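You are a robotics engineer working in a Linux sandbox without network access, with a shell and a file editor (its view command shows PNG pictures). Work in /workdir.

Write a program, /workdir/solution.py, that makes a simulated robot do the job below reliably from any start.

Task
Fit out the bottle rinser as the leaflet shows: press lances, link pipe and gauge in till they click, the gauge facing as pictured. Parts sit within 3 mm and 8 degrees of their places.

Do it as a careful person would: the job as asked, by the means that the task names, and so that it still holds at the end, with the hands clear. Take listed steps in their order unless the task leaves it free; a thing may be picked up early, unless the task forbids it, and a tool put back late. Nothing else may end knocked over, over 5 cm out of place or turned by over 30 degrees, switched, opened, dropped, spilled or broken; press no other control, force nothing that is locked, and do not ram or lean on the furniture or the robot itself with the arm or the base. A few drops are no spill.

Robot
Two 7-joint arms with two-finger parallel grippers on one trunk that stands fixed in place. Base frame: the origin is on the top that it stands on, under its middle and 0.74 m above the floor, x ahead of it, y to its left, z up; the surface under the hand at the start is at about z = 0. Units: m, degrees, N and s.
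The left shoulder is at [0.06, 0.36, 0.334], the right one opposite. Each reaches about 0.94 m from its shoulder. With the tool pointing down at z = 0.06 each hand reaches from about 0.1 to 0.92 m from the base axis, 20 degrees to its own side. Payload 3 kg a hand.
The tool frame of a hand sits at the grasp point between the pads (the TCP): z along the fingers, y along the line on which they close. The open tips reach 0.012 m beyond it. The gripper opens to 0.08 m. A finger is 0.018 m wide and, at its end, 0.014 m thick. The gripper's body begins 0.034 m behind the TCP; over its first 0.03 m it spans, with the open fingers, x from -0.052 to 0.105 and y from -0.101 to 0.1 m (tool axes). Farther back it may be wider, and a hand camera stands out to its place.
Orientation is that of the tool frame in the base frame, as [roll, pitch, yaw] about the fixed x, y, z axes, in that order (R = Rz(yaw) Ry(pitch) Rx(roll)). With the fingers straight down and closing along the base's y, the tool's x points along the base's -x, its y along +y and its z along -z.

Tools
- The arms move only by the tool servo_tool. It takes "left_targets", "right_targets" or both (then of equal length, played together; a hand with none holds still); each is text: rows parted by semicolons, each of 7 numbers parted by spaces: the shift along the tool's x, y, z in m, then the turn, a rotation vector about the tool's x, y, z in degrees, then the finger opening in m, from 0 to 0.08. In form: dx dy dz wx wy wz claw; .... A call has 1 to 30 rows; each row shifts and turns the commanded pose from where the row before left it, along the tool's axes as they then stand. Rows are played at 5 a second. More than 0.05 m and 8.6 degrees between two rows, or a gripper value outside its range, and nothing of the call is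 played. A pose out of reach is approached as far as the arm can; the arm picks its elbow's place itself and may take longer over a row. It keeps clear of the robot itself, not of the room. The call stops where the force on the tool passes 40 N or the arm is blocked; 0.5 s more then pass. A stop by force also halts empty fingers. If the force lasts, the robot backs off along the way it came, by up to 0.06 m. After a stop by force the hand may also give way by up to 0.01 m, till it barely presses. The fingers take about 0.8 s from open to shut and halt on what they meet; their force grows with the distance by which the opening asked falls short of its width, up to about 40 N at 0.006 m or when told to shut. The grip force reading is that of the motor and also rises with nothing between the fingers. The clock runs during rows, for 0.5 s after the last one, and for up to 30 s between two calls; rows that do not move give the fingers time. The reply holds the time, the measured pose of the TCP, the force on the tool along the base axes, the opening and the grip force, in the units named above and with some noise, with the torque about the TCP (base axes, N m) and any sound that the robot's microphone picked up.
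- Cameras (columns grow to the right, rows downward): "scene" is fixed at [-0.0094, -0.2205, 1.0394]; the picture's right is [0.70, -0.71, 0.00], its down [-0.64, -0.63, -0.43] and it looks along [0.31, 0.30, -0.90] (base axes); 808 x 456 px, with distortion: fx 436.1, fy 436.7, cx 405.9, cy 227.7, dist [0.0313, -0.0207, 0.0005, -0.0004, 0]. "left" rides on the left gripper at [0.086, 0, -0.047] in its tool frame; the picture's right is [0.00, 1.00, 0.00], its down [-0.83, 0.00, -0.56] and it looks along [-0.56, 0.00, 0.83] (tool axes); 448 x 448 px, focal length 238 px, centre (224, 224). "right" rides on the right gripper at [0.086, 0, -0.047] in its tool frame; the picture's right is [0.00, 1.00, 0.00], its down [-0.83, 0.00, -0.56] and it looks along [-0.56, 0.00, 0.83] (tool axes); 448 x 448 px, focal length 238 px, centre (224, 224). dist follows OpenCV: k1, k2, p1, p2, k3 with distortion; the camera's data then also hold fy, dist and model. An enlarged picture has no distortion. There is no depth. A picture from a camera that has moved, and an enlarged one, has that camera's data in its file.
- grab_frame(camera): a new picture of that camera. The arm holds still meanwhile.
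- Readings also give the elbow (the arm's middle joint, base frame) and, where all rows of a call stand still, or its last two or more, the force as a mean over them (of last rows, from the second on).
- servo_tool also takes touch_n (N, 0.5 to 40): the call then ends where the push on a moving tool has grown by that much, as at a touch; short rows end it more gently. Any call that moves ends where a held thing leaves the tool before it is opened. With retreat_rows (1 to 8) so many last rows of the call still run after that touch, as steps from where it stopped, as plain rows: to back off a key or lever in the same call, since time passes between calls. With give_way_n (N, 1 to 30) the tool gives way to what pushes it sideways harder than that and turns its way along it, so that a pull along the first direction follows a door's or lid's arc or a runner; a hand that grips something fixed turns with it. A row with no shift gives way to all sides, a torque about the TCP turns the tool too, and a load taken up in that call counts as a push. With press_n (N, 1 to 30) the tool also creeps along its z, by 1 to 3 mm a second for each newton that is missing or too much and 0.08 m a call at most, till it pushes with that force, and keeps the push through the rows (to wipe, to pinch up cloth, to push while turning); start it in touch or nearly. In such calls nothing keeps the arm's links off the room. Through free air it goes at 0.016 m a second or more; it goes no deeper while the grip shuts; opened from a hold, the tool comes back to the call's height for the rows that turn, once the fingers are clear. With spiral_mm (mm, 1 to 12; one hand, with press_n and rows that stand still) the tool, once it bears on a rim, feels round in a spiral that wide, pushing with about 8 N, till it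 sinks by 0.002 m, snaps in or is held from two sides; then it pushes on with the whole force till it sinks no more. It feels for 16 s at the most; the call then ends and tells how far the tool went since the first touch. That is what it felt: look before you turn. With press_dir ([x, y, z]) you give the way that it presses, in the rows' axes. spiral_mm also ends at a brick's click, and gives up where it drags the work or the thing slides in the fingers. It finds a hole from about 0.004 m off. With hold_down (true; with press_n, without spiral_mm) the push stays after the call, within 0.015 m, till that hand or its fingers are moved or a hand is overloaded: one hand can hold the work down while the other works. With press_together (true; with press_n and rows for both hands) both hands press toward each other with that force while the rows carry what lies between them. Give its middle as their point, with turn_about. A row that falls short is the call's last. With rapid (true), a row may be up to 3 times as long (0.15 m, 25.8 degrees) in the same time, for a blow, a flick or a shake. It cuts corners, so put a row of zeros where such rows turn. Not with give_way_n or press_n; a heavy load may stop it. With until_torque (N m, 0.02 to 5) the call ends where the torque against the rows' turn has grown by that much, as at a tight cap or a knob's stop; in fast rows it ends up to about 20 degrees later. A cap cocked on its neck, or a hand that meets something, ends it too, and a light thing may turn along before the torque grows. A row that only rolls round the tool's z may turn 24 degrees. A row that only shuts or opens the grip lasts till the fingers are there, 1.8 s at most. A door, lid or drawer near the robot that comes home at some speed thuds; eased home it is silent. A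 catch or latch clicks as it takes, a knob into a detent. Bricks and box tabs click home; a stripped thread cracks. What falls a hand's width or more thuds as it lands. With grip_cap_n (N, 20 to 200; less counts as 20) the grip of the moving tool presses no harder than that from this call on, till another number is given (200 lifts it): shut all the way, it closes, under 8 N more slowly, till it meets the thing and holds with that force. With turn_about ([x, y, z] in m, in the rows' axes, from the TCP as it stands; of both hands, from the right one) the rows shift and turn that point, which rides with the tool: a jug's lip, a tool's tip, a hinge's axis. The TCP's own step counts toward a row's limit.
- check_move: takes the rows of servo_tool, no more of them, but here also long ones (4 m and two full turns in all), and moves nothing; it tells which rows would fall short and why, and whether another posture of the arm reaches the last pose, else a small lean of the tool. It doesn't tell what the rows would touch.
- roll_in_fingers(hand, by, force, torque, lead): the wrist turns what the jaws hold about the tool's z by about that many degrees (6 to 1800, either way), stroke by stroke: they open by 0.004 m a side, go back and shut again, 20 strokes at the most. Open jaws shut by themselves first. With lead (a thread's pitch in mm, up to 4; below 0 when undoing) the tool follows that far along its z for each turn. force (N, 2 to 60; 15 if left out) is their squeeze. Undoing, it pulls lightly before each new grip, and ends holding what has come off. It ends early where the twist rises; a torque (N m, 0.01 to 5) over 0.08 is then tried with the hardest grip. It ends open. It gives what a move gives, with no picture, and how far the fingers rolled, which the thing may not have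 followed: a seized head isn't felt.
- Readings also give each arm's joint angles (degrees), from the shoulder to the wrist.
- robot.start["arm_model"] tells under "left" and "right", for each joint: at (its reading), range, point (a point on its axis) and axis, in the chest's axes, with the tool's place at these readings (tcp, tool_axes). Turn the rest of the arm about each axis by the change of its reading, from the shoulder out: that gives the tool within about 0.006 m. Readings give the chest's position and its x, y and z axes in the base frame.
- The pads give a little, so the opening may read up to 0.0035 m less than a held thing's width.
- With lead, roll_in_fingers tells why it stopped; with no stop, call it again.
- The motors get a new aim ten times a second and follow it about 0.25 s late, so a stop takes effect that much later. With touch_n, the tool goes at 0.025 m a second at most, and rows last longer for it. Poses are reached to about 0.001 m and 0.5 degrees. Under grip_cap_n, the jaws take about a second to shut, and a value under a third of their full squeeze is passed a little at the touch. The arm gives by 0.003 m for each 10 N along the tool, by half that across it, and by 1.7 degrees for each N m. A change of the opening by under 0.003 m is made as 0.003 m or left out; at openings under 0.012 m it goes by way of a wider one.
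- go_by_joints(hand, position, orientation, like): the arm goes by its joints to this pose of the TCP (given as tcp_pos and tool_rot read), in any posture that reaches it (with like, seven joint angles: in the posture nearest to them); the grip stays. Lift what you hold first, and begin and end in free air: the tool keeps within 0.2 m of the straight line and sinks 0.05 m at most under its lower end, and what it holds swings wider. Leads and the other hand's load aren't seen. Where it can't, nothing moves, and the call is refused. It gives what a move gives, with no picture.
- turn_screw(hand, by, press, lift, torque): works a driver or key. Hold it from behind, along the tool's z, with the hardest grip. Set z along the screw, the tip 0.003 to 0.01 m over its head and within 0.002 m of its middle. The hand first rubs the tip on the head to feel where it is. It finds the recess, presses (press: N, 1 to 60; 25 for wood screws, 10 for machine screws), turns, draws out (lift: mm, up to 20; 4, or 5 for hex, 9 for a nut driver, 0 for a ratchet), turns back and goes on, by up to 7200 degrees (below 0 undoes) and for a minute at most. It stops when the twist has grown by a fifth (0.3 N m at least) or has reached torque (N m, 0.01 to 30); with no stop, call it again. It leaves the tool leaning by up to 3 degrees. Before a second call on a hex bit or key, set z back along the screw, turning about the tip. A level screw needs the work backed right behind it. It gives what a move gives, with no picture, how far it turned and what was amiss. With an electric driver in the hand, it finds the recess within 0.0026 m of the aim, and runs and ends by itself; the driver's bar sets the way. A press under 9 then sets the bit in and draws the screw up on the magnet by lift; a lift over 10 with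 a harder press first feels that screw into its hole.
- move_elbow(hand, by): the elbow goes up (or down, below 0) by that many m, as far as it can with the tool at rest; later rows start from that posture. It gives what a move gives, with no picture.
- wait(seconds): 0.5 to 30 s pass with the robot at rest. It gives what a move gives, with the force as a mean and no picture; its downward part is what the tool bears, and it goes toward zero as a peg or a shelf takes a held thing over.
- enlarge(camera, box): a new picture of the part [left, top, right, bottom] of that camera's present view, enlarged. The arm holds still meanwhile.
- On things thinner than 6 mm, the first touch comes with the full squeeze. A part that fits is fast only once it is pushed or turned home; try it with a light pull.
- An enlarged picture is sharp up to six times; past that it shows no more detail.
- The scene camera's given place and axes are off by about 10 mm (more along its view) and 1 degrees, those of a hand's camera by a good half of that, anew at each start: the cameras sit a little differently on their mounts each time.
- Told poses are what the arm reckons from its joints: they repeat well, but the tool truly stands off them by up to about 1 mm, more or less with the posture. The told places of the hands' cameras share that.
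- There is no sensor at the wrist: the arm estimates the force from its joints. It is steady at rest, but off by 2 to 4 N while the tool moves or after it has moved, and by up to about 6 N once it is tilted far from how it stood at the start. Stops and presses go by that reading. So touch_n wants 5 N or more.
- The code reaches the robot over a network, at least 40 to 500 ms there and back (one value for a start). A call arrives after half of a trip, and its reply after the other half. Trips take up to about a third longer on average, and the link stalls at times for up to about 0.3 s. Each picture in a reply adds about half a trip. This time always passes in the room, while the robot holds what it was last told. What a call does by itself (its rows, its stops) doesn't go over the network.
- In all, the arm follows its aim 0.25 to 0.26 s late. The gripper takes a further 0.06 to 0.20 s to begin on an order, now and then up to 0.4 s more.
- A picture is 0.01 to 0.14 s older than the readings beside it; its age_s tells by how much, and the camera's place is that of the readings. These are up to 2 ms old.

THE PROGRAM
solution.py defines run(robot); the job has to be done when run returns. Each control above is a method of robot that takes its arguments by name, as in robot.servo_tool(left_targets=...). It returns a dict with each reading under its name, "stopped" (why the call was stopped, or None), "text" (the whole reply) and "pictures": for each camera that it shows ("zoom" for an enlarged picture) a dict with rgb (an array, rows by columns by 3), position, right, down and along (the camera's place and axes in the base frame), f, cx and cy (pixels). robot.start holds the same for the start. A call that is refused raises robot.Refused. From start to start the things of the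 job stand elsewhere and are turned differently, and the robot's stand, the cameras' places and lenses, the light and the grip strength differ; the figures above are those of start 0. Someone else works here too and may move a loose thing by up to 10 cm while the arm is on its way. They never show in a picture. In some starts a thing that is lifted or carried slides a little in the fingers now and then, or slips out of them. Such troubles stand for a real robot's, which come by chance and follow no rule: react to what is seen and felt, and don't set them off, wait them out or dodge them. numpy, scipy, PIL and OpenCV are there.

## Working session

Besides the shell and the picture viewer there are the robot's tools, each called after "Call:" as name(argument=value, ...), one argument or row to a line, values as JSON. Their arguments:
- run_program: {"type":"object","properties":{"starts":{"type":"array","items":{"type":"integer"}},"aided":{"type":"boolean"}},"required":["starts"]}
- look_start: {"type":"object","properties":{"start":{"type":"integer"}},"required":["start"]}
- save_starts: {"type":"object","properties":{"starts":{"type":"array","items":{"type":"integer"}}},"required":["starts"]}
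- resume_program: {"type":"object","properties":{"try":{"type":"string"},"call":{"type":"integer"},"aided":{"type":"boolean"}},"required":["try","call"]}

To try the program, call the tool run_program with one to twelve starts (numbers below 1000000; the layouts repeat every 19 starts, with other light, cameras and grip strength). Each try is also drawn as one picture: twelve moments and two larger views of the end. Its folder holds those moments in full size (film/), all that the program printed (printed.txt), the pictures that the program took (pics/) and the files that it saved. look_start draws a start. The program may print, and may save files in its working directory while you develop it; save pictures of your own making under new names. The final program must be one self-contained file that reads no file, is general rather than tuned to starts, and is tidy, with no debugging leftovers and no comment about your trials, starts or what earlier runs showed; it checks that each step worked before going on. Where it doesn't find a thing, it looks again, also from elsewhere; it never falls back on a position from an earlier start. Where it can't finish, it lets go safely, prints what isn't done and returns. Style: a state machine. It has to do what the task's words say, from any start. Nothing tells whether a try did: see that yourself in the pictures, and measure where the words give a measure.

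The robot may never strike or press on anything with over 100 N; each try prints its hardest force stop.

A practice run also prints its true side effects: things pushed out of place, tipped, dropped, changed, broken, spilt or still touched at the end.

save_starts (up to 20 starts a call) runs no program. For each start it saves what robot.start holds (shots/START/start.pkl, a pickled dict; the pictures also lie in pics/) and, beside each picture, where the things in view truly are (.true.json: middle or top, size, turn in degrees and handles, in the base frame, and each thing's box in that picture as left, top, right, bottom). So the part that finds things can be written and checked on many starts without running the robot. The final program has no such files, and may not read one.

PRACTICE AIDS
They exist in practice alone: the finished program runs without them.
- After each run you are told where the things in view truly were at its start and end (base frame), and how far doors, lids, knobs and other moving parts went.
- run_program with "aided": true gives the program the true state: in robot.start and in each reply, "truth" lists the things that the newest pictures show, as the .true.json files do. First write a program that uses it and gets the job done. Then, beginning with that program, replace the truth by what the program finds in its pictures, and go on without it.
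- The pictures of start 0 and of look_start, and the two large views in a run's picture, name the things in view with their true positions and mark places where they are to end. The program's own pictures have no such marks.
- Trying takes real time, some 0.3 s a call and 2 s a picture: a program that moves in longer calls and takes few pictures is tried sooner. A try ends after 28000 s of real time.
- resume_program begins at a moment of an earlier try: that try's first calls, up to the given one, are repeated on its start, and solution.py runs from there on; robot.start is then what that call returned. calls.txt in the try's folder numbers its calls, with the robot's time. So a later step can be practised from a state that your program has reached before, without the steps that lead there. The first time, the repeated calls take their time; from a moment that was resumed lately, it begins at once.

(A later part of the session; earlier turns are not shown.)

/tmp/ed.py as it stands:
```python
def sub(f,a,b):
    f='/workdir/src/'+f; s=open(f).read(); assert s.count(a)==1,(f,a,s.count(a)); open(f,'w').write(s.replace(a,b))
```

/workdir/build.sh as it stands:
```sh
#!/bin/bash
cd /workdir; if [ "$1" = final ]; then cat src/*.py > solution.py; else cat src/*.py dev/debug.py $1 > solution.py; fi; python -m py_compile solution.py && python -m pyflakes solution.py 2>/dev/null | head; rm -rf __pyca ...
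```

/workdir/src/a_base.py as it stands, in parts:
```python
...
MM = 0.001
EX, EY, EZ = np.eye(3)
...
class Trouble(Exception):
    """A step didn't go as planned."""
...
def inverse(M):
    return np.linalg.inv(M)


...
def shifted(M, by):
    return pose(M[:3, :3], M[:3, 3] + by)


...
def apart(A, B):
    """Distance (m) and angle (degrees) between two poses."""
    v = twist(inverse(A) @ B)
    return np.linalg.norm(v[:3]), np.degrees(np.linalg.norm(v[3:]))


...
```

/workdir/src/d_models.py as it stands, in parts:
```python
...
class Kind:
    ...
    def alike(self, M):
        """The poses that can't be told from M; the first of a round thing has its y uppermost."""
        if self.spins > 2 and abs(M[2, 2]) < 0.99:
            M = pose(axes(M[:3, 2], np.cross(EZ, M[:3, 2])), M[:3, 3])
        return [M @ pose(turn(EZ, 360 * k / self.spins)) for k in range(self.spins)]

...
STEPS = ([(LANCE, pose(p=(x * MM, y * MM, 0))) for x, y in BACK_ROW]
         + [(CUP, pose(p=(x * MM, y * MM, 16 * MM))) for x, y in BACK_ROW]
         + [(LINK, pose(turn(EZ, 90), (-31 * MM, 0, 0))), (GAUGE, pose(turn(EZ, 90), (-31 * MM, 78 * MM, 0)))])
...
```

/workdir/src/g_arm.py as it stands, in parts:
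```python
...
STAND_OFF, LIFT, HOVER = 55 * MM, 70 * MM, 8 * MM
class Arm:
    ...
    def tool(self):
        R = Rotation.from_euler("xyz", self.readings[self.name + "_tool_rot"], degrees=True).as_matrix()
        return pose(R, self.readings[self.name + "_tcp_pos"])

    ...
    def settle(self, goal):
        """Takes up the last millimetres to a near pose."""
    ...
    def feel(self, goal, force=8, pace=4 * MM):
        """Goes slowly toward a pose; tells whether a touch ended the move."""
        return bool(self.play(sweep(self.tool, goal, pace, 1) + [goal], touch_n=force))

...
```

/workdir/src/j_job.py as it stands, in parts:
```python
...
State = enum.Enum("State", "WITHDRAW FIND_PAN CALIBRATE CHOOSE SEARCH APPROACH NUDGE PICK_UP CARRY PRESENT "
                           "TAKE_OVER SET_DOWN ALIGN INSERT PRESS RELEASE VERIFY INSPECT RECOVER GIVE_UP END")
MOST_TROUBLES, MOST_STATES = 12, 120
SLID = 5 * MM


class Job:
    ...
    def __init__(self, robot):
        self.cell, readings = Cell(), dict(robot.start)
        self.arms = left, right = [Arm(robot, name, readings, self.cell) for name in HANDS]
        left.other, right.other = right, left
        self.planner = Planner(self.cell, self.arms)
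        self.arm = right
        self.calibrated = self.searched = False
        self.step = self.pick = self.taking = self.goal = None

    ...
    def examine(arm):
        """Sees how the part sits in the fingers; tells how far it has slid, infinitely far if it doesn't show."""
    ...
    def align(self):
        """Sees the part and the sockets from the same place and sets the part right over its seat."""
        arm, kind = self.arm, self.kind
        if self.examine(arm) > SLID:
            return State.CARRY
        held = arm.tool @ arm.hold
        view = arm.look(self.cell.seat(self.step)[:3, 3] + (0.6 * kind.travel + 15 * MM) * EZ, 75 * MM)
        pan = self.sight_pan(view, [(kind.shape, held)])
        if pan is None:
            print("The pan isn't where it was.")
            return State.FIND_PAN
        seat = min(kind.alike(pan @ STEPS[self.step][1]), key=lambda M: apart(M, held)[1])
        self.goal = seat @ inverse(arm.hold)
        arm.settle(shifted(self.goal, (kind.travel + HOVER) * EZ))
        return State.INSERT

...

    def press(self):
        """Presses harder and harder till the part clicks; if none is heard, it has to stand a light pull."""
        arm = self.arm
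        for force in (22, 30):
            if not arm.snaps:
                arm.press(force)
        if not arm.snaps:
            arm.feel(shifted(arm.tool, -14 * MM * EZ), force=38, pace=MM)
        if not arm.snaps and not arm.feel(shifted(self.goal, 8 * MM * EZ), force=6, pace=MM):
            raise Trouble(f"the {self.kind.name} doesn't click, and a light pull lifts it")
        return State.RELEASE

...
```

```bash
cd /workdir; cat > /tmp/e7.py <<'EOF'
from ed import sub
s=open('/workdir/src/j_job.py').read(); a=s.index('        seat = min(kind.alike(pan'); b=s.index('    def press(self):')
sub('j_job.py',s[a:b],'''        self.seat = min(kind.alike(pan @ STEPS[self.step][1]), key=lambda M: apart(M, held)[1])
        arm.settle(shifted(self.goal, (kind.travel + HOVER) * EZ))
        return State.INSERT

    @property
    def goal(self):
        """The tool's pose when the part is home."""
        return self.seat @ inverse(self.arm.hold)

    @property
    def way_left(self):
        return self.arm.tool[2, 3] - self.goal[2, 3]

    def lower(self):
        """Lowers the part till it touches."""
        if not self.arm.feel(shifted(self.arm.tool, -(self.way_left + 6 * MM) * EZ), force=7):
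            raise Trouble(f"the {self.kind.name} has passed its place")

    def insert(self):
        """Slides the part into its place; where it bears on a rim, the hand feels round for the hole."""
        arm, kind = self.arm, self.kind
        arm.way_out, arm.snaps = arm.tool, 0
        self.lower()
        if self.way_left > NEARLY_HOME:
            self.examine(arm)
        for _ in range(3):
            before = self.way_left
            if before > NEARLY_HOME:
                arm.press(14, rows=15)
            if self.way_left > max(before - 2 * MM, kind.travel - 8 * MM):
                arm.press(12, rows=3, spiral_mm=5)
            if not NEARLY_HOME < self.way_left < before - 2 * MM:
                break
            self.lower()
        if not arm.grips or self.way_left > (kind.travel / 2 if kind.clicks else NEARLY_HOME):
            raise Trouble(f"the {kind.name} doesn't go into its place")
        return State.PRESS if kind.clicks else State.RELEASE

''')
sub('j_job.py','SLID = 5 * MM\n','SLID, NEARLY_HOME = 5 * MM, 4 * MM\n')
sub('j_job.py','self.taking = self.goal = None','self.taking = self.seat = None')
EOF
PYTHONPATH=/tmp python /tmp/e7.py; grep -h -E "press_n': 14" runs/02[345]*/trace.txt | wc -l; echo "_RESUME=('025_start52',233,'align')" > /tmp/r.py; ./build.sh /tmp/r.py
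```

```text
12
```

Call:
resume_program(
  try="025_start52",
  call=233,
  aided=true,
)

```text
start 52: the program ran to its end; ended at 571 s after 153 calls; force stops 0; side effects: none; picture: runs/026_start52/film.png
truly, at the start (base frame, m): neck cup middle [0.436, -0.17, 0.03], turned -90.0 degrees; neck cup middle [0.356, -0.302, 0.02], turned 180.0 degrees; neck cup middle [0.252, -0.236, 0.03], turned 32.0 degrees; spray lance middle [0.426, 0.175, 0.059], turned -90.0 degrees; spray lance middle [0.356, 0.23, 0.059], turned -90.0 degrees; spray lance middle [0.286, 0.175, 0.059], turned -90.0 degrees; link pipe middle [0.246, 0.019, 0.019], turned -167.0 degrees; rinser gauge middle [0.243, 0.115, 0.021], turned -100.0 degrees; rinser leaflet middle [0.616, -0.041, 0.133], turned -87.0 degrees; rinser pan middle [0.381, 0.006, 0.032], turned -90.0 degrees; teal work board middle [0.351, 0.0, 0.013], turned -90.0 degrees
truly, at the end (base frame, m): neck cup middle [0.408, -0.078, 0.09], turned -82.0 degrees; neck cup middle [0.407, 0.078, 0.09], turned -150.0 degrees; neck cup middle [0.407, 0.001, 0.09], turned 59.0 degrees; spray lance middle [0.407, -0.077, 0.085], turned -120.0 degrees; spray lance middle [0.407, 0.079, 0.085], turned -107.0 degrees; spray lance middle [0.407, 0.001, 0.085], turned -121.0 degrees; link pipe middle [0.345, 0.0, 0.064], turned -90.0 degrees; rinser gauge middle [0.345, 0.078, 0.074], turned -90.0 degrees
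pick_up: the right arm stopped in row 4 (right hand): the held thing left the tool; the commanded pose is now the measured one
The rinser is fitted out.
```

```bash
cd /workdir; grep -A5 "INSERT step 5" runs/026_start52/trace.txt | cut -c1-140; ./build.sh
```

```text
>> INSERT step 5 left clock 344.4 call 237
     call 238 left {'touch_n': 7} tcp [407.2  77.7 118. ] F [0.8 0.  1.3] w 47.6 stopped in row 19 (left hand): the force on the tool change
     locate_in_hand neck cup v[2] 0.86 moved [ 0.7  -0.03  4.34] [0.08 0.79 0.02] err [ 0.2 -0.   0.3] tilt 0.3/0
>> RELEASE step 5 left clock 348.8 call 239
>> VERIFY step 5 left clock 352.7 call 241
     refit sockets v[3] 0.81 moved [-0.23  0.76  0.18] [ 0.01 -0.02  0.  ] 
```

Call:
run_program(
  starts=[100,101,102,103,104,105,106,107,108,109],
)

```text
start 100: the program ran to its end; ended at 548 s after 346 calls; force stops 1, the hardest at 40 N; side effects: none; picture: runs/027_start100/film.png
truly, at the start (base frame, m): neck cup middle [0.458, -0.173, 0.03], turned -105.0 degrees; neck cup middle [0.353, -0.302, 0.02], turned -168.0 degrees; neck cup middle [0.249, -0.27, 0.03], turned 150.0 degrees; spray lance middle [0.426, 0.175, 0.059], turned -90.0 degrees; spray lance middle [0.356, 0.23, 0.059], turned -90.0 degrees; spray lance middle [0.286, 0.175, 0.059], turned -90.0 degrees; link pipe middle [0.322, -0.195, 0.019], turned -168.0 degrees; rinser gauge middle [0.237, 0.114, 0.021], turned 68.0 degrees; rinser leaflet middle [0.612, 0.081, 0.133], turned -92.0 degrees; rinser pan middle [0.381, 0.006, 0.032], turned -90.0 degrees; teal work board middle [0.351, 0.0, 0.013], turned -90.0 degrees
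truly, at the end (base frame, m): neck cup middle [0.408, -0.078, 0.09], turned -92.0 degrees; neck cup middle [0.407, 0.0, 0.09], turned -145.0 degrees; neck cup middle [0.407, 0.079, 0.09], turned -165.0 degrees; spray lance middle [0.407, -0.078, 0.085], turned -119.0 degrees; spray lance middle [0.407, 0.078, 0.085], turned -104.0 degrees; spray lance middle [0.407, 0.0, 0.085], turned -121.0 degrees; link pipe middle [0.345, 0.0, 0.064], turned -90.0 degrees; rinser gauge middle [0.345, 0.078, 0.074], turned -90.0 degrees
pick_up: the left arm stopped in row 3 (left hand): the force on the tool passed its limit at 40 N (the readings are from after the stop); the commanded pose is now the measured one
The rinser is fitted out.

start 101: the program ran to its end; ended at 571 s after 348 calls; force stops 0; side effects: none; picture: runs/027_start101/film.png
truly, at the start (base frame, m): neck cup middle [0.486, -0.16, 0.03], turned 1.0 degrees; neck cup middle [0.345, -0.278, 0.03], turned -42.0 degrees; neck cup middle [0.241, -0.183, 0.03], turned 26.0 degrees; spray lance middle [0.426, 0.175, 0.059], turned -90.0 degrees; spray lance middle [0.356, 0.23, 0.059], turned -90.0 degrees; spray lance middle [0.286, 0.175, 0.059], turned -90.0 degrees; link pipe middle [0.246, 0.171, 0.019], turned 98.0 degrees; rinser gauge middle [0.276, 0.017, 0.021], turned 120.0 degrees; rinser leaflet middle [0.621, 0.0, 0.133], turned -90.0 degrees; rinser pan middle [0.381, 0.006, 0.032], turned -90.0 degrees; teal work board middle [0.351, 0.0, 0.013], turned -90.0 degrees
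truly, at the end (base frame, m): neck cup middle [0.408, -0.078, 0.09], turned 9.0 degrees; neck cup middle [0.407, 0.079, 0.09], turned -9.0 degrees; neck cup middle [0.407, 0.001, 0.09], turned 60.0 degrees; spray lance middle [0.407, -0.078, 0.085], turned -117.0 degrees; spray lance middle [0.407, 0.078, 0.085], turned -93.0 degrees; spray lance middle [0.407, 0.0, 0.085], turned -111.0 degrees; link pipe middle [0.345, 0.0, 0.064], turned -90.0 degrees; rinser gauge middle [0.345, 0.078, 0.074], turned -90.0 degrees
pick_up: the right arm stopped in row 4 (right hand): the held thing left the tool; the commanded pose is now the measured one
The rinser is fitted out.

start 102: the program ran to its end; ended at 708 s after 387 calls; force stops 0; side effects: none; picture: runs/027_start102/film.png
truly, at the start (base frame, m): neck cup middle [0.371, -0.095, 0.03], turned -159.0 degrees; neck cup middle [0.281, -0.21, 0.02], turned 173.0 degrees; neck cup middle [0.178, -0.057, 0.03], turned 83.0 degrees; spray lance middle [0.376, 0.275, 0.059], turned -90.0 degrees; spray lance middle [0.306, 0.33, 0.059], turned -90.0 degrees; spray lance middle [0.236, 0.275, 0.059], turned -90.0 degrees; link pipe middle [0.247, 0.351, 0.019], turned 40.0 degrees; rinser gauge middle [0.188, 0.286, 0.021], turned -17.0 degrees; rinser leaflet middle [0.567, 0.101, 0.133], turned -94.0 degrees; rinser pan middle [0.331, 0.106, 0.032], turned -90.0 degrees; teal work board middle [0.301, 0.1, 0.013], turned -90.0 degrees
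truly, at the end (base frame, m): neck cup middle [0.356, 0.023, 0.09], turned -150.0 degrees; neck cup middle [0.357, 0.178, 0.09], turned -138.0 degrees; neck cup middle [0.357, 0.1, 0.09], turned 71.0 degrees; spray lance middle [0.356, 0.023, 0.085], turned -106.0 degrees; spray lance middle [0.357, 0.101, 0.085], turned -102.0 degrees; spray lance middle [0.357, 0.179, 0.085], turned -110.0 degrees; link pipe middle [0.295, 0.1, 0.064], turned -90.0 degrees; rinser gauge middle [0.295, 0.179, 0.074], turned -90.0 degrees
carry: the left arm stopped in row 5 (left hand): the held thing left the tool; the commanded pose is now the measured one
The rinser is fitted out.

start 103: the program ran to its end; ended at 478 s after 313 calls; force stops 0; side effects: none; picture: runs/027_start103/film.png
truly, at the start (base frame, m): neck cup middle [0.436, -0.12, 0.03], turned -90.0 degrees; neck cup middle [0.414, -0.211, 0.03], turned -16.0 degrees; neck cup middle [0.246, -0.205, 0.03], turned -62.0 degrees; spray lance middle [0.426, 0.225, 0.059], turned -90.0 degrees; spray lance middle [0.356, 0.28, 0.059], turned -90.0 degrees; spray lance middle [0.286, 0.225, 0.059], turned -90.0 degrees; link pipe middle [0.238, 0.1, 0.019], turned -59.0 degrees; rinser gauge middle [0.25, -0.099, 0.021], turned -37.0 degrees; rinser leaflet middle [0.622, 0.083, 0.133], turned -91.0 degrees; rinser pan middle [0.381, 0.056, 0.032], turned -90.0 degrees; teal work board middle [0.351, 0.05, 0.013], turned -90.0 degrees
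truly, at the end (base frame, m): neck cup middle [0.407, 0.05, 0.09], turned -63.0 degrees; neck cup middle [0.407, -0.027, 0.09], turned 11.0 degrees; neck cup middle [0.407, 0.129, 0.09], turned -13.0 degrees; spray lance middle [0.407, -0.028, 0.085], turned -133.0 degrees; spray lance middle [0.407, 0.128, 0.085], turned -108.0 degrees; spray lance middle [0.407, 0.05, 0.085], turned -121.0 degrees; link pipe middle [0.345, 0.05, 0.064], turned -89.0 degrees; rinser gauge middle [0.345, 0.128, 0.074], turned -90.0 degrees
The rinser is fitted out.

start 104: the program ran to its end; ended at 634 s after 335 calls; force stops 0; side effects: none; picture: runs/027_start104/film.png
truly, at the start (base frame, m): neck cup middle [0.469, -0.135, 0.03], turned 18.0 degrees; neck cup middle [0.368, -0.205, 0.03], turned 165.0 degrees; neck cup middle [0.28, -0.12, 0.03], turned -90.0 degrees; spray lance middle [0.426, 0.225, 0.059], turned -90.0 degrees; spray lance middle [0.356, 0.28, 0.059], turned -90.0 degrees; spray lance middle [0.286, 0.225, 0.059], turned -90.0 degrees; link pipe middle [0.248, -0.214, 0.017], turned 107.0 degrees; rinser gauge middle [0.241, 0.202, 0.021], turned -131.0 degrees; rinser leaflet middle [0.631, 0.06, 0.133], turned -91.0 degrees; rinser pan middle [0.381, 0.056, 0.032], turned -90.0 degrees; teal work board middle [0.351, 0.05, 0.013], turned -90.0 degrees
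truly, at the end (base frame, m): neck cup middle [0.407, -0.028, 0.09], turned 36.0 degrees; neck cup middle [0.408, 0.128, 0.09], turned -164.0 degrees; neck cup middle [0.407, 0.05, 0.09], turned -59.0 degrees; spray lance middle [0.408, -0.028, 0.085], turned -132.0 degrees; spray lance middle [0.407, 0.128, 0.085], turned -108.0 degrees; spray lance middle [0.408, 0.05, 0.085], turned -119.0 degrees; link pipe middle [0.346, 0.05, 0.064], turned -90.0 degrees; rinser gauge middle [0.345, 0.128, 0.074], turned -90.0 degrees
release: the right arm fell short of its goal
The rinser is fitted out.

start 105: the program ran to its end; ended at 657 s after 358 calls; force stops 0; side effects: none; picture: runs/027_start105/film.png
truly, at the start (base frame, m): neck cup middle [0.436, -0.17, 0.03], turned -90.0 degrees; neck cup middle [0.34, -0.313, 0.02], turned -175.0 degrees; neck cup middle [0.233, -0.213, 0.03], turned -6.0 degrees; spray lance middle [0.426, 0.175, 0.059], turned -90.0 degrees; spray lance middle [0.356, 0.23, 0.059], turned -90.0 degrees; spray lance middle [0.286, 0.175, 0.059], turned -90.0 degrees; link pipe middle [0.266, -0.087, 0.019], turned 35.0 degrees; rinser gauge middle [0.275, 0.056, 0.021], turned -10.0 degrees; rinser leaflet middle [0.618, 0.008, 0.133], turned -94.0 degrees; rinser pan middle [0.381, 0.005, 0.032], turned -90.0 degrees; teal work board middle [0.351, 0.0, 0.013], turned -90.0 degrees
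truly, at the end (base frame, m): neck cup middle [0.408, -0.078, 0.09], turned -76.0 degrees; neck cup middle [0.407, 0.078, 0.09], turned -135.0 degrees; neck cup middle [0.407, 0.0, 0.09], turned 29.0 degrees; spray lance middle [0.407, -0.078, 0.085], turned -119.0 degrees; spray lance middle [0.407, 0.078, 0.085], turned -107.0 degrees; spray lance middle [0.407, 0.0, 0.085], turned -121.0 degrees; link pipe middle [0.345, 0.0, 0.064], turned -90.0 degrees; rinser gauge middle [0.345, 0.078, 0.074], turned -90.0 degrees
pick_up: the right arm stopped in row 4 (right hand): the held thing left the tool; the commanded pose is now the measured one
The rinser is fitted out.

start 106: the program ran to its end; ended at 500 s after 322 calls; force stops 0; side effects: none; picture: runs/027_start106/film.png
truly, at the start (base frame, m): neck cup middle [0.336, -0.17, 0.03], turned -90.0 degrees; neck cup middle [0.228, -0.262, 0.03], turned -70.0 degrees; neck cup middle [0.135, -0.15, 0.03], turned 16.0 degrees; spray lance middle [0.256, 0.23, 0.059], turned -90.0 degrees; spray lance middle [0.186, 0.175, 0.059], turned -90.0 degrees; link pipe middle [0.12, -0.226, 0.015], turned -24.0 degrees; rinser gauge middle [0.125, 0.146, 0.021], turned -57.0 degrees; rinser leaflet middle [0.516, -0.056, 0.133], turned -88.0 degrees; rinser pan middle [0.281, 0.006, 0.032], turned -90.0 degrees; teal work board middle [0.251, 0.0, 0.013], turned -90.0 degrees
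truly, at the end (base frame, m): neck cup middle [0.307, -0.078, 0.09], turned -74.0 degrees; neck cup middle [0.307, 0.078, 0.09], turned -25.0 degrees; neck cup middle [0.307, 0.001, 0.09], turned 56.0 degrees; spray lance middle [0.307, 0.0, 0.085], turned -105.0 degrees; spray lance middle [0.307, 0.078, 0.085], turned -106.0 degrees; spray lance middle [0.307, -0.078, 0.085], turned -133.0 degrees; link pipe middle [0.245, 0.0, 0.064], turned -90.0 degrees; rinser gauge middle [0.245, 0.078, 0.074], turned -90.0 degrees
The rinser is fitted out.

start 107: the program ran to its end; ended at 528 s after 324 calls; force stops 0; side effects: none; picture: runs/027_start107/film.png
truly, at the start (base frame, m): neck cup middle [0.436, -0.17, 0.03], turned -90.0 degrees; neck cup middle [0.449, -0.244, 0.03], turned 143.0 degrees; neck cup middle [0.276, -0.249, 0.03], turned 179.0 degrees; spray lance middle [0.426, 0.175, 0.059], turned -90.0 degrees; spray lance middle [0.356, 0.23, 0.059], turned -90.0 degrees; spray lance middle [0.286, 0.175, 0.059], turned -90.0 degrees; link pipe middle [0.249, 0.113, 0.019], turned 163.0 degrees; rinser gauge middle [0.217, 0.012, 0.021], turned -167.0 degrees; rinser leaflet middle [0.633, 0.002, 0.133], turned -90.0 degrees; rinser pan middle [0.381, 0.005, 0.032], turned -90.0 degrees; teal work board middle [0.351, 0.0, 0.013], turned -90.0 degrees
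truly, at the end (base frame, m): neck cup middle [0.407, 0.0, 0.09], turned -44.0 degrees; neck cup middle [0.407, -0.078, 0.09], turned 171.0 degrees; neck cup middle [0.407, 0.078, 0.09], turned -136.0 degrees; spray lance middle [0.407, -0.078, 0.085], turned -118.0 degrees; spray lance middle [0.407, 0.078, 0.085], turned -107.0 degrees; spray lance middle [0.407, 0.0, 0.085], turned -121.0 degrees; link pipe middle [0.345, 0.0, 0.064], turned -90.0 degrees; rinser gauge middle [0.345, 0.078, 0.074], turned -90.0 degrees
pick_up: the link pipe isn't where it was
The rinser is fitted out.

start 108: the program ran to its end; ended at 547 s after 320 calls; force stops 0; side effects: none; picture: runs/027_start108/film.png
truly, at the start (base frame, m): neck cup middle [0.436, -0.17, 0.03], turned -90.0 degrees; neck cup middle [0.337, -0.323, 0.02], turned 37.0 degrees; neck cup middle [0.219, -0.228, 0.03], turned -134.0 degrees; spray lance middle [0.426, 0.175, 0.059], turned -90.0 degrees; spray lance middle [0.356, 0.23, 0.059], turned -90.0 degrees; spray lance middle [0.286, 0.175, 0.059], turned -90.0 degrees; link pipe middle [0.249, -0.117, 0.019], turned -15.0 degrees; rinser gauge middle [0.237, 0.259, 0.021], turned 126.0 degrees; rinser leaflet middle [0.624, 0.024, 0.133], turned -91.0 degrees; rinser pan middle [0.381, 0.006, 0.032], turned -90.0 degrees; teal work board middle [0.351, 0.0, 0.013], turned -90.0 degrees
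truly, at the end (base frame, m): neck cup middle [0.408, -0.078, 0.09], turned -75.0 degrees; neck cup middle [0.408, 0.078, 0.09], turned 70.0 degrees; neck cup middle [0.407, 0.0, 0.09], turned -104.0 degrees; spray lance middle [0.407, -0.078, 0.085], turned -117.0 degrees; spray lance middle [0.407, 0.078, 0.085], turned -108.0 degrees; spray lance middle [0.407, 0.0, 0.085], turned -123.0 degrees; link pipe middle [0.345, 0.0, 0.064], turned -90.0 degrees; rinser gauge middle [0.345, 0.078, 0.074], turned -90.0 degrees
The rinser is fitted out.

start 109: the program ran to its end; ended at 511 s after 295 calls; force stops 0; side effects: none; picture: runs/027_start109/film.png
truly, at the start (base frame, m): neck cup middle [0.436, -0.17, 0.03], turned -90.0 degrees; neck cup middle [0.356, -0.302, 0.02], turned 180.0 degrees; neck cup middle [0.252, -0.236, 0.03], turned 32.0 degrees; spray lance middle [0.426, 0.175, 0.059], turned -90.0 degrees; spray lance middle [0.356, 0.23, 0.059], turned -90.0 degrees; spray lance middle [0.286, 0.175, 0.059], turned -90.0 degrees; link pipe middle [0.246, 0.019, 0.019], turned -167.0 degrees; rinser gauge middle [0.243, 0.115, 0.021], turned -100.0 degrees; rinser leaflet middle [0.616, -0.041, 0.133], turned -87.0 degrees; rinser pan middle [0.381, 0.006, 0.032], turned -90.0 degrees; teal work board middle [0.351, 0.0, 0.013], turned -90.0 degrees
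truly, at the end (base frame, m): neck cup middle [0.407, -0.078, 0.09], turned -51.0 degrees; neck cup middle [0.407, 0.078, 0.09], turned -147.0 degrees; neck cup middle [0.408, 0.0, 0.09], turned 71.0 degrees; spray lance middle [0.407, -0.078, 0.085], turned -118.0 degrees; spray lance middle [0.407, 0.078, 0.085], turned -107.0 degrees; spray lance middle [0.407, 0.0, 0.085], turned -122.0 degrees; link pipe middle [0.345, 0.0, 0.064], turned -90.0 degrees; rinser gauge middle [0.345, 0.078, 0.074], turned -90.0 degrees
The rinser is fitted out.
```

```bash
cd /workdir; ls; wc -l src/*.py; grep -B12 -A6 '!!' runs/027_start100/trace.txt | cut -c1-220 | head -80
```

```text
build.sh
dev
mont.py
montage.py
pics
runs
shots
solution.py
src
start0
  109 src/a_base.py
  199 src/b_shapes.py
  193 src/c_vision.py
  191 src/d_models.py
   77 src/e_kin.py
   81 src/f_cell.py
  301 src/g_arm.py
  196 src/h_find.py
  219 src/i_plan.py
  377 src/j_job.py
 1943 total
>> RELEASE step 5 left clock 338.0 call 211
>> VERIFY step 5 left clock 340.6 call 213
     refit sockets v[63] 0.84 moved [0.46 0.12 0.24] [ 0.01  0.03 -0.01] 
     refit neck cup v[63] 0.84 moved [-0.18  0.27  0.35] [-0.03  0.18  0.  ] 
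>> CHOOSE step 5 left clock 340.6 call 214
>> APPROACH step 6 left clock 340.6 call 214
     check 216 left hand would fall short: row 4, 5 (row 4: the arm would meet the robot's body; short by 0.021 m and 10.0 degrees; another posture of the arm reaches the last pose)
   pick left link pipe 7 w 0.07 at [ 327.71 -214.23   24.56] lean 5
>> PICK_UP step 6 left clock 354.0 call 219
     refit link pipe v[64] 0.93 moved [-0.39 -0.18 -0.95] [ 0.07  0.11 -0.02] 
     call 222 left {'touch_n': 8} tcp [ 327.8 -214.7   24.4] F [-0.5  0.4  2.2] w 79.5  
     call 224 left {} tcp [ 327.9 -214.4   23.2] F [1.1 0.  2.1] w 79.5 stopped in row 3 (left hand): the force on the tool passed its limit at 40 N (the readings are from after the stop); the commanded pose is now the m
!! pick_up: the left arm stopped in row 3 (left hand): the force on the tool passed its limit at 40 N (the readings are from after the stop); the commanded pose is now the measured one
>> RECOVER step 6 left clock 361.6 call 224
>> CHOOSE step 6 left clock 378.6 call 234
>> SEARCH step 6 left clock 378.6 call 234
>> APPROACH step 6 left clock 384.1 call 240
   pick left link pipe 10 w 0.07 at [ 327.28 -214.23   26.09] lean 4
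>> PICK_UP step 6 left clock 391.8 call 244
--
     refit gauge v[83] 0.91 moved [0.14 0.07 0.69] [-0.04  0.09  0.06] 
>> CHOOSE step 7 left clock 535.8 call 339
>> INSPECT step None left clock 535.8 call 339
     refit sockets v[84] 0.81 moved [0.04 0.3  0.1 ] [-0.06  0.1  -0.02] 
     refit lance v[84] 0.73 moved [ 0.45 -0.04  0.11] [-0.06 -0.05  0.  ] 
     refit lance v[84] 0.77 moved [0.26 0.02 0.33] [ 0.02 -0.32  0.  ] 
     refit lance v[84] 0.78 moved [0.31 0.15 0.21] [ 0.21 -0.5  -0.  ] 
     refit neck cup v[84] 0.86 moved [ 0.37 -0.36  0.43] [ 0.07  0.21 -0.  ] 
     refit neck cup v[84] 0.83 moved [-0.15 -0.46  0.5 ] [ 0.04  0.35 -0.  ] 
     refit neck cup v[84] 0.87 moved [-0.06  0.37  0.32] [-0.14  0.15  0.  ] 
     refit link pipe v[84] 0.90 moved [ 0.18 -0.03 -0.03] [-0.2   0.27 -0.14] 
     refit gauge v[84] 0.75 moved [ 0.1  -0.12  0.21] [-0.24 -0.15  0.13] 
!! The rinser is fitted out.
end clock 547.5 calls 346 cpu 121.747788168
```

```bash
cd /workdir; python dev/sm.py 027 | cut -c1-240 | head -120
```

```text
027_start100 end clock 547.5 calls 346 cpu 12 | snaps 0:22 1:30 2:30 6:22 7:30 | low alig/li=0.71
      PICK_UP6 pick_up: the left arm stopped in row 3 (left hand): the force on the tool passed its limit at 40 N (the rea @224
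      SEARCH step 6 left
027_start101 end clock 570.9 calls 348 cpu 12 | snaps 0:22 1:22 2:22 6:30 7:30 | low insp/la=0.67 insp/ga=0.70
      PICK_UP2 pick_up: the right arm stopped in row 4 (right hand): the held thing left the tool; the commanded pose is n @129
      SEARCH step 2 right
027_start102 end clock 708.3 calls 387 cpu 13 | snaps 0:30 1:22 2:22 6:14 7:22 | low insp/la=0.64 insp/ga=0.68
      CARRY4 thud
      CARRY4 carry: the left arm stopped in row 5 (left hand): the held thing left the tool; the commanded pose is now t @183
      SEARCH step 4 left
      SET_DOWN step 7 right
027_start103 end clock 477.6 calls 313 cpu 97 | snaps 0:30 1:22 2:22 6:22 7:30 | low 
027_start104 end clock 633.9 calls 335 cpu 12 | snaps 0:30 1:30 2:30 6:14 7:22 | low 
      RELEASE2 release: the right arm fell short of its goal @151
      SEARCH step 3 right
027_start105 end clock 656.8 calls 358 cpu 16 | snaps 0:7 1:22 2:7 6:30 7:30 | low insp/la=0.68
      PICK_UP7 pick_up: the right arm stopped in row 4 (right hand): the held thing left the tool; the commanded pose is n @258
      SEARCH step 7 right
      SET_DOWN step 7 right
027_start106 end clock 499.7 calls 322 cpu 10 | snaps 0:22 1:30 2:22 6:14 7:22 | low 
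027_start107 end clock 528.4 calls 324 cpu 12 | snaps 0:22 1:22 2:30 6:22 7:22 | low pick/li=0.14 insp/la=0.70
      PICK_UP6 pick_up: the link pipe isn't where it was @212
      SEARCH step 6 right
027_start108 end clock 547.1 calls 320 cpu 11 | snaps 0:22 1:30 2:22 6:22 7:7 | low 
      SET_DOWN step 7 right
027_start109 end clock 510.5 calls 295 cpu 10 | snaps 0:22 1:30 2:22 6:22 7:22 | low insp/la=0.62
```

```bash
cd /workdir; cat src/g_arm.py src/e_kin.py
```

```text
# ---------------------------------------------------------------- the arms

DOWN = axes(-EZ, -EX)
ROW, ROW_TURN, SWING = 0.045, 8.0, 30.0
LINK_RADIUS = 0.075
TRAVEL_GAP = 12 * MM
STAND_OFF, LIFT, HOVER = 55 * MM, 70 * MM, 8 * MM


class Arm:
    """One arm with its hand, its camera and the part that it holds."""

    def __init__(self, robot, name, readings, cell):
        self.robot, self.name, self.readings, self.cell = robot, name, readings, cell
        chest = pose(np.array(readings["chest axes"]).T, readings["chest position"])
        self.chain = Chain(readings["arm_model"][name], chest)
        self.shoulder = self.chain.points[1]
        self.rest = pose(DOWN, self.shoulder * [1, 0.97, 0] + [0.27, 0, 0.62])
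        self.easy = self.chain.solve([self.rest], self.joints * [0, 1, 0, 1, 0, 1, 1])[0][0]
        self.mount = NOMINAL_MOUNT.copy()
        self.focal, self.frame_size = readings["pictures"][name]["f"], len(readings["pictures"][name]["rgb"])
        self.opening, self.aim = FULL_OPENING, self.rest
        self.other = self.part = self.hold = self.grasp = self.way_out = None
        self.snaps, self.setbacks, self.chance = 0, [], np.random.default_rng(0)

    @property
    def tool(self):
        R = Rotation.from_euler("xyz", self.readings[self.name + "_tool_rot"], degrees=True).as_matrix()
        return pose(R, self.readings[self.name + "_tcp_pos"])

    @property
    def joints(self):
        return np.array(self.readings[self.name + "_joint angles"], float)

    @property
    def width(self):
        return self.readings[self.name + "_gripper_width"]

    def call(self, control, **arguments):
        try:
            reply = getattr(self.robot, control)(**arguments)
        except self.robot.Refused as refusal:
            raise Trouble(f"{control} was refused: {refusal}") from refusal
        self.readings.update(reply)
        self.snaps += sum(str(reply.get("heard")).count(sound) for sound in ("snap", "click"))
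        return reply

    # ---- clearance

    def bodies(self):
        """The arm, the hand and its load as obstacles."""
        links = Shape(Tube(self.chain.spine(self.joints[None])[0] / MM, LINK_RADIUS / MM, ""), step=50 * MM)
        load = [(self.part.kind.shape, self.tool @ self.hold)] if self.part else []
        return [(links, pose()), (hand_shape(self.width), self.tool)] + load

    def columns(self):
        return [(COLUMN, pose(p=arm.shoulder * [1, 1, 0])) for arm in (self, self.other)]

    def link_gaps(self, postures, obstacles):
        """For each posture, the least distance of the forearm and wrist to the obstacles."""
        spine = self.chain.spine(postures)
        balls = np.concatenate([np.linspace(spine[:, 1], spine[:, 2], 8), spine[None, :, 3]])
        return np.min([shape.distance(local(M, balls)).min(0) for shape, M in obstacles], 0) - LINK_RADIUS

    def keeps_clear(self, tools, postures, obstacles):
        """Whether a way keeps its distance from the obstacles; near its ends it may be as close as they are."""
        gap = self.link_gaps(postures, obstacles)
        if gap.min() < min(gap[0] - MM, 0):
            return False
        tools = np.array(tools)
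        run = np.r_[0, np.cumsum([d + 0.15 * np.radians(a) for d, a in map(apart, tools, tools[1:])])]
        widening = 0.1 * (np.array([run, run[-1] - run]) - 0.05).clip(0)
        bodies = [(hand_shape(self.width), np.eye(4))] + ([(self.part.kind.shape, self.hold)] if self.part else [])
        for shape, M in bodies:
            gap, inboard = (gaps(shape, tools @ M, others, TRAVEL_GAP) for others in (obstacles, self.columns()))
            needed = np.min(gap[[0, -1], None] + widening, 0).clip(None, TRAVEL_GAP)
            if gap[-1] < 0 or np.any(gap < needed - MM) or inboard.min() < min(inboard[0], 0) - 10 * MM:
                return False
        return True

    # ---- finding a way

    def line(self, q, start, legs):
        """The poses and postures along straight legs, or None if the arm can't follow them."""
        tools = [start]
        for goal, long_way in legs:
            tools += sweep(tools[-1], goal, ROW / 3, ROW_TURN / 2, long_way)
        postures = self.chain.follow(q, tools)
        return None if postures is None else (tools, postures)

    def landing(self, poses):
        """An easy posture at the first pose from which the arm goes on through the others, or None."""
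        deepest = poses[:2][-1]
        (q,), (strain,) = self.chain.solve([deepest], self.easy)
        back = np.isfinite(strain) and self.line(q, deepest, [(poses[0], False)])
        return back[1][-1] if back and self.line(q, deepest, [(M, False) for M in poses[2:]]) else None

    def straight_ways(self, goal, then, room):
        """Ways up, across and down that leave the joints so much room at the goal, lowest first."""
        lowest = min(self.tool[2, 3], goal[2, 3])
        for rise, long_way in itertools.product((0, 0.04, 0.08, 0.13, 0.2), (False, True)):
            legs = [(raised(self.tool, lowest + rise), False), (raised(goal, lowest + rise), long_way), (goal, False)]
            way = self.line(self.joints, self.tool, legs)
            onward = way and self.line(way[1][-1], goal, [(M, False) for M in then])
            if onward and self.chain.margin(onward[1]).min() >= room:
                yield legs, *way

    def swinging_ways(self, goal, landing, detours):
        """Ways up, then by the joints, directly or through a posture chosen by chance, and down."""
        def rises(q, M):
            ways = (self.line(q, M, [(raised(M, height), False)]) for height in (0.22, 0.3, 0.4, 0.15, 0))
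            return [way for way in ways if way]

        ups, downs = rises(self.joints, self.tool), rises(landing, goal)
        for k in range(len(ups) + detours if ups and downs else 0):
            up, down = ups[k % len(ups)], downs[k % len(downs)]
            stops = np.array([up[1][-1], down[1][-1]])
            if k >= len(ups):
                via = (stops.sum(0) + self.easy) / 3 + self.chance.normal(0, 20, 7)
                stops = np.insert(stops, 1, via.clip(self.chain.low + 8, self.chain.high - 8), 0)
            swing = np.vstack([np.linspace(a, b, 30) for a, b in zip(stops, stops[1:])])
            legs = [(up[0][-1], False), *zip(self.chain.forward(stops[1:-1])[0], stops[1:-1]),
                    (down[0][-1], stops[-1]), (goal, False)]
            tools = [*up[0], *self.chain.forward(swing)[0], *down[0][::-1]]
            yield legs, tools, np.vstack([up[1], swing, down[1][::-1]])

    def shortcoming(self, legs):
        """Why the robot says that the arm would fall short on these straight legs, if it does."""
        path = [self.tool]
        for goal, long_way in legs:
            path += sweep(path[-1], goal, 0.15, 45, long_way)
        reply = self.call("check_move", **{self.name + "_targets": "; ".join(self.rows(path[1:]))})
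        return reply.get(self.name + " hand would fall short", "")

    def route(self, goal, then=(), detours=8):
        """A clear way to the goal from which the arm can go on straight through the poses then.

        It is a list of legs (pose, how), where how is a posture for a move by joints, or else
        tells whether the hand spins the long way round. None if there is no way."""
        obstacles = self.cell.ground() + self.cell.obstacles() + self.other.bodies()
        landing, last = self.landing([goal, *then]), [(M, False) for M in then[:1]]
        if then and "no clear posture" in self.shortcoming([(goal, False)] + last):
            return None
        room = 0 if landing is None else min(10, self.chain.margin(landing) - 5)
        for legs, *way in self.straight_ways(goal, then, room):
            if self.keeps_clear(*way, obstacles) and not self.shortcoming(legs + last):
                return legs
        for legs, *way in () if landing is None else self.swinging_ways(goal, landing, detours):
            if self.keeps_clear(*way, obstacles):
                return legs
        return None

    # ---- moving

    def rows(self, path):
        steps = [twist(inverse(A) @ B) for A, B in zip([self.tool] + path, path)]
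        return [" ".join(f"{v:.5f}" for v in (*step[:3], *np.degrees(step[3:]), self.opening)) for step in steps]

    def play(self, path, **options):
        """Servos through the poses; tells why it stopped, if it did."""
        rows = self.rows(path)
        for first in range(0, len(rows), 30):
            reply = self.call("servo_tool", **{self.name + "_targets": "; ".join(rows[first:first + 30])}, **options)
            if reply["stopped"]:
                return reply["stopped"]
        return None

    def stand(self, rows, **options):
        return self.play([self.tool] * rows, **options)

    def run_through(self, path):
        if stopped := self.play(path):
            raise Trouble(f"the {self.name} arm {stopped}")

    def swing(self, goal, posture):
        """Goes by the joints, in steps so short that they keep to the planned way."""
        postures = np.linspace(self.joints, posture, int(np.abs(posture - self.joints).max() / SWING) + 2)[1:]
        for M, q in zip([*self.chain.forward(postures)[0][:-1], goal], postures):
            orientation = Rotation.from_matrix(M[:3, :3]).as_euler("xyz", degrees=True)
            if stopped := self.call("go_by_joints", hand=self.name, position=M[:3, 3].tolist(),
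                                    orientation=orientation.tolist(), like=q.tolist())["stopped"]:
                raise Trouble(f"the {self.name} arm {stopped}")

    def drive(self, legs):
        """Goes along the legs of a route."""
        for by_joints, group in itertools.groupby(legs, lambda leg: np.ndim(leg[1]) > 0):
            path = [self.tool]
            for goal, how in group:
                if by_joints:
                    self.swing(goal, how)
                elif how or not np.allclose(goal, path[-1], atol=2 * MM):
                    path += sweep(path[-1], goal, ROW, ROW_TURN, how) + [goal]
            if path[1:]:
                self.run_through(path[1:] + path[-1:])
        distance, turned = apart(self.tool, legs[-1][0])
        if distance > 15 * MM or turned > 5:
            raise Trouble(f"the {self.name} arm fell short of its goal")

    def go(self, goal, then=(), detours=8):
        """Goes to the goal if there is a clear way; tells whether there was."""
        legs = self.route(goal, then, detours)
        if legs:
            self.aim = goal
            self.drive(legs)
        return bool(legs)

    def straight(self, goal):
        self.drive([(goal, False)])

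    def settle(self, goal):
        """Takes up the last millimetres to a near pose."""
        for _ in range(2):
            distance, turned = apart(self.tool, goal)
            if distance < 0.6 * MM and turned < 0.5:
                return
            self.run_through(sweep(self.tool, goal, ROW / 2, ROW_TURN / 2) + [goal] * 2)
        if apart(self.tool, goal)[0] > 3 * MM:
            raise Trouble(f"the {self.name} arm fell short of its goal")

    def feel(self, goal, force=8, pace=4 * MM):
        """Goes slowly toward a pose; tells whether a touch ended the move."""
        return bool(self.play(sweep(self.tool, goal, pace, 1) + [goal], touch_n=force))

    def fingers(self, opening, **options):
        self.opening = min(opening, FULL_OPENING)
        self.stand(2, **options)

    def park(self):
        """Goes high up on its own side, out of the other arm's way, and eases its posture."""
        if apart(self.tool, self.rest)[0] > 20 * MM and not self.go(self.rest, detours=200):
            raise Trouble(f"the {self.name} arm has no clear way up")
        if np.abs(self.joints - self.easy).max() > 15:
            self.drive([(self.rest, self.easy)])

    # ---- gripping

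    @property
    def grips(self):
        return abs(self.width - self.grasp.width) < 4.5 * MM

    def take(self, part, M, grasp, tool):
        """Comes in along the fingers and grips the part that is at M."""
        self.grasp, self.way_out = grasp, backed(tool, STAND_OFF)
        self.settle(self.way_out)
        if self.feel(tool):
            raise Trouble(f"the {self.name} hand touched something on its way to the {part.kind.name}")
        self.settle(tool)
        self.fingers(0, grip_cap_n=part.kind.grip)
        if not self.grips:
            raise Trouble(f"the {self.name} hand missed the {part.kind.name}")
        self.part, self.hold, self.way_out = part, inverse(self.tool) @ M, None
        self.hold[1, 3] -= (self.hold @ grasp.tool)[1, 3]

    def leave(self):
        """Goes back out of a narrow place."""
        way_out, self.way_out = self.way_out, None
        if way_out is not None:
            self.straight(way_out)

    def let_go(self):
        self.part, self.way_out = None, backed(self.tool, STAND_OFF)
        self.fingers(self.grasp.opening)
        self.leave()

    def push(self, first, last):
        """Comes down at the first pose, goes gently along toward the last one and rises."""
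        self.way_out = shifted(first, LIFT * EZ)
        if self.feel(first):
            raise Trouble(f"the {self.name} hand touched something on its way down")
        self.feel(last, force=7)
        self.straight(shifted(self.tool, 3 * MM * unit(first[:3, 3] - last[:3, 3])))
        self.way_out = shifted(self.tool, LIFT * EZ)
        self.leave()

    def press(self, force, rows=10, **options):
        """Pushes straight down."""
        return self.stand(rows, press_n=force, press_dir=(-self.tool[2, :3]).tolist(), **options)

    # ---- looking

    def viewpoint(self, target, distance, heading, lean):
        """The tool pose whose camera looks at the target, leaning from straight down toward the heading."""
        R = turn(EZ, heading) @ turn(EY, -lean) @ axes(-EZ, EY)
        return pose(R, target - distance * R[:, 2]) @ inverse(self.mount)

    def look(self, target=None, radius=None):
        """A picture: the whole view, or the part of it around a point, enlarged."""
        if target is None:
            picture = self.call("grab_frame", camera=self.name)["pictures"][self.name]
        else:
            x, y, depth = local(self.tool @ self.mount, target)
            size, scale = self.frame_size, self.focal / max(depth, MM)
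            half = np.clip(radius * scale, size / 12 + 1, size / 2)
            u, v = np.clip(np.array([x, y]) * scale + size / 2, half, size - half)
            box = [round(side) for side in (u - half, v - half, u + half, v + half)]
            picture = self.call("enlarge", camera=self.name, box=box)["pictures"]["zoom"]
        blockers = [(hand_shape(self.width, camera=False), self.tool, MM),
                    (hand_shape(self.other.width), self.other.tool, MM)]
        return View(picture, self.tool, self.mount, blockers)


# ---------------------------------------------------------------- arm kinematics

class Chain:
    """Kinematics of one arm, for many postures at once. Joint angles are in degrees."""

    def __init__(self, model, chest):
        self.zero = np.array(model["at"], float)
        self.low, self.high = np.array(model["range"], float).T
        self.points = place(chest, model["point"])
        self.axes = unit(np.array(model["axis"]) @ chest[:3, :3].T)
        tool = np.array(model["tool_axes"], float)
        self.tool = chest @ pose(axes(tool[2], tool[0]), model["tcp"])

    def forward(self, q):
        """Tool poses, and the joints' points and axes."""
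        R, p = np.tile(np.eye(3), (len(q), 1, 1)), np.zeros((len(q), 3))
        points, ways = [], []
        for point, axis, a in zip(self.points, self.axes, np.radians(q - self.zero).T[..., None, None]):
            points.append(R @ point + p)
            ways.append(R @ axis)
            K = np.cross(np.eye(3), axis)
            R = R @ (np.eye(3) + np.sin(a) * K + (1 - np.cos(a)) * K @ K)
            p = points[-1] - R @ point
        tools = np.tile(np.eye(4), (len(q), 1, 1))
        tools[:, :3, :3], tools[:, :3, 3] = R, p
        return tools @ self.tool, np.stack(points, 1), np.stack(ways, 1)

    def spine(self, q):
        """The shoulder, elbow, wrist and the top of the hand for each posture."""
        tools, points, _ = self.forward(q)
        return np.stack([points[:, 1], points[:, 3], points[:, 4], points[:, 6] - 0.107 * tools[:, :3, 2]], 1)

    def margin(self, q):
        return np.minimum(q - self.low, self.high - q).min(-1)

    def strain(self, q):
        """How awkward postures are: near a limit, leaning far, or with the elbow or wrist twisted."""
        return (np.maximum(0, 15 - self.margin(q)) / 5 + q[..., 1].clip(0) / 90
                + (q[..., 2] / 70) ** 4 + (q[..., 4] / 100) ** 4)

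    def step(self, q, goals, wish=0.0):
        """One least-squares step toward the goals; wish is followed as far as the tool stays put."""
        tools, points, ways = self.forward(q)
        spin = Rotation.from_matrix(goals[:, :3, :3] @ tools[:, :3, :3].transpose(0, 2, 1)).as_rotvec()
        miss = np.hstack([goals[:, :3, 3] - tools[:, :3, 3], 0.2 * spin])
        J = np.concatenate([np.cross(ways, tools[:, None, :3, 3] - points), 0.2 * ways], 2)
        Jt, size = J.transpose(0, 2, 1), np.linalg.norm(miss, axis=1)
        wish = np.radians(wish + 0 * q)[..., None]
        damping = (1e-5 + 0.05 * size ** 2)[:, None, None] * np.eye(6)
        move = (wish + J @ np.linalg.solve(Jt @ J + damping, miss[..., None] - Jt @ wish))[..., 0]
        move *= np.minimum(1, 0.4 / (np.abs(move).max(1, keepdims=True) + 1e-9))
        return np.clip(q + np.degrees(move), self.low, self.high), size

    def follow(self, q, path):
        """The postures along a path of near poses with the least joint motion, or None if out of reach."""
        least, q, postures = min(2, self.margin(q) - 0.3), np.array([q], float), []
        for goal in path:
            for _ in range(3):
                q, miss = self.step(q, goal[None])
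            if miss[0] > 2 * MM or self.margin(q)[0] < least:
                return None
            postures.append(q[0])
        return np.array(postures)

    def solve(self, goals, easy):
        """For each goal a posture near the easy one, and its strain; infinite where there is none."""
        wrists = np.linspace(self.low[6], self.high[6], 7)[1::2]
        q = np.tile([np.r_[easy[:6], wrist] for wrist in wrists], (len(goals), 1))
        goals = np.repeat(goals, len(wrists), 0)
        for k in range(32):
            away = np.maximum(0, 25 - (q - self.low)) - np.maximum(0, 25 - (self.high - q))
            q, miss = self.step(q, goals, (0.5 * away + 0.05 * (easy - q) * (np.arange(7) < 6)) * (k < 26))
        strain = np.where((miss < MM) & (self.margin(q) > 3), self.strain(q), np.inf).reshape(-1, len(wrists))
        best = np.argmin(strain - self.margin(q).reshape(strain.shape) / 100, 1)
        return q[best + len(wrists) * np.arange(len(best))], strain[np.arange(len(best)), best]
```

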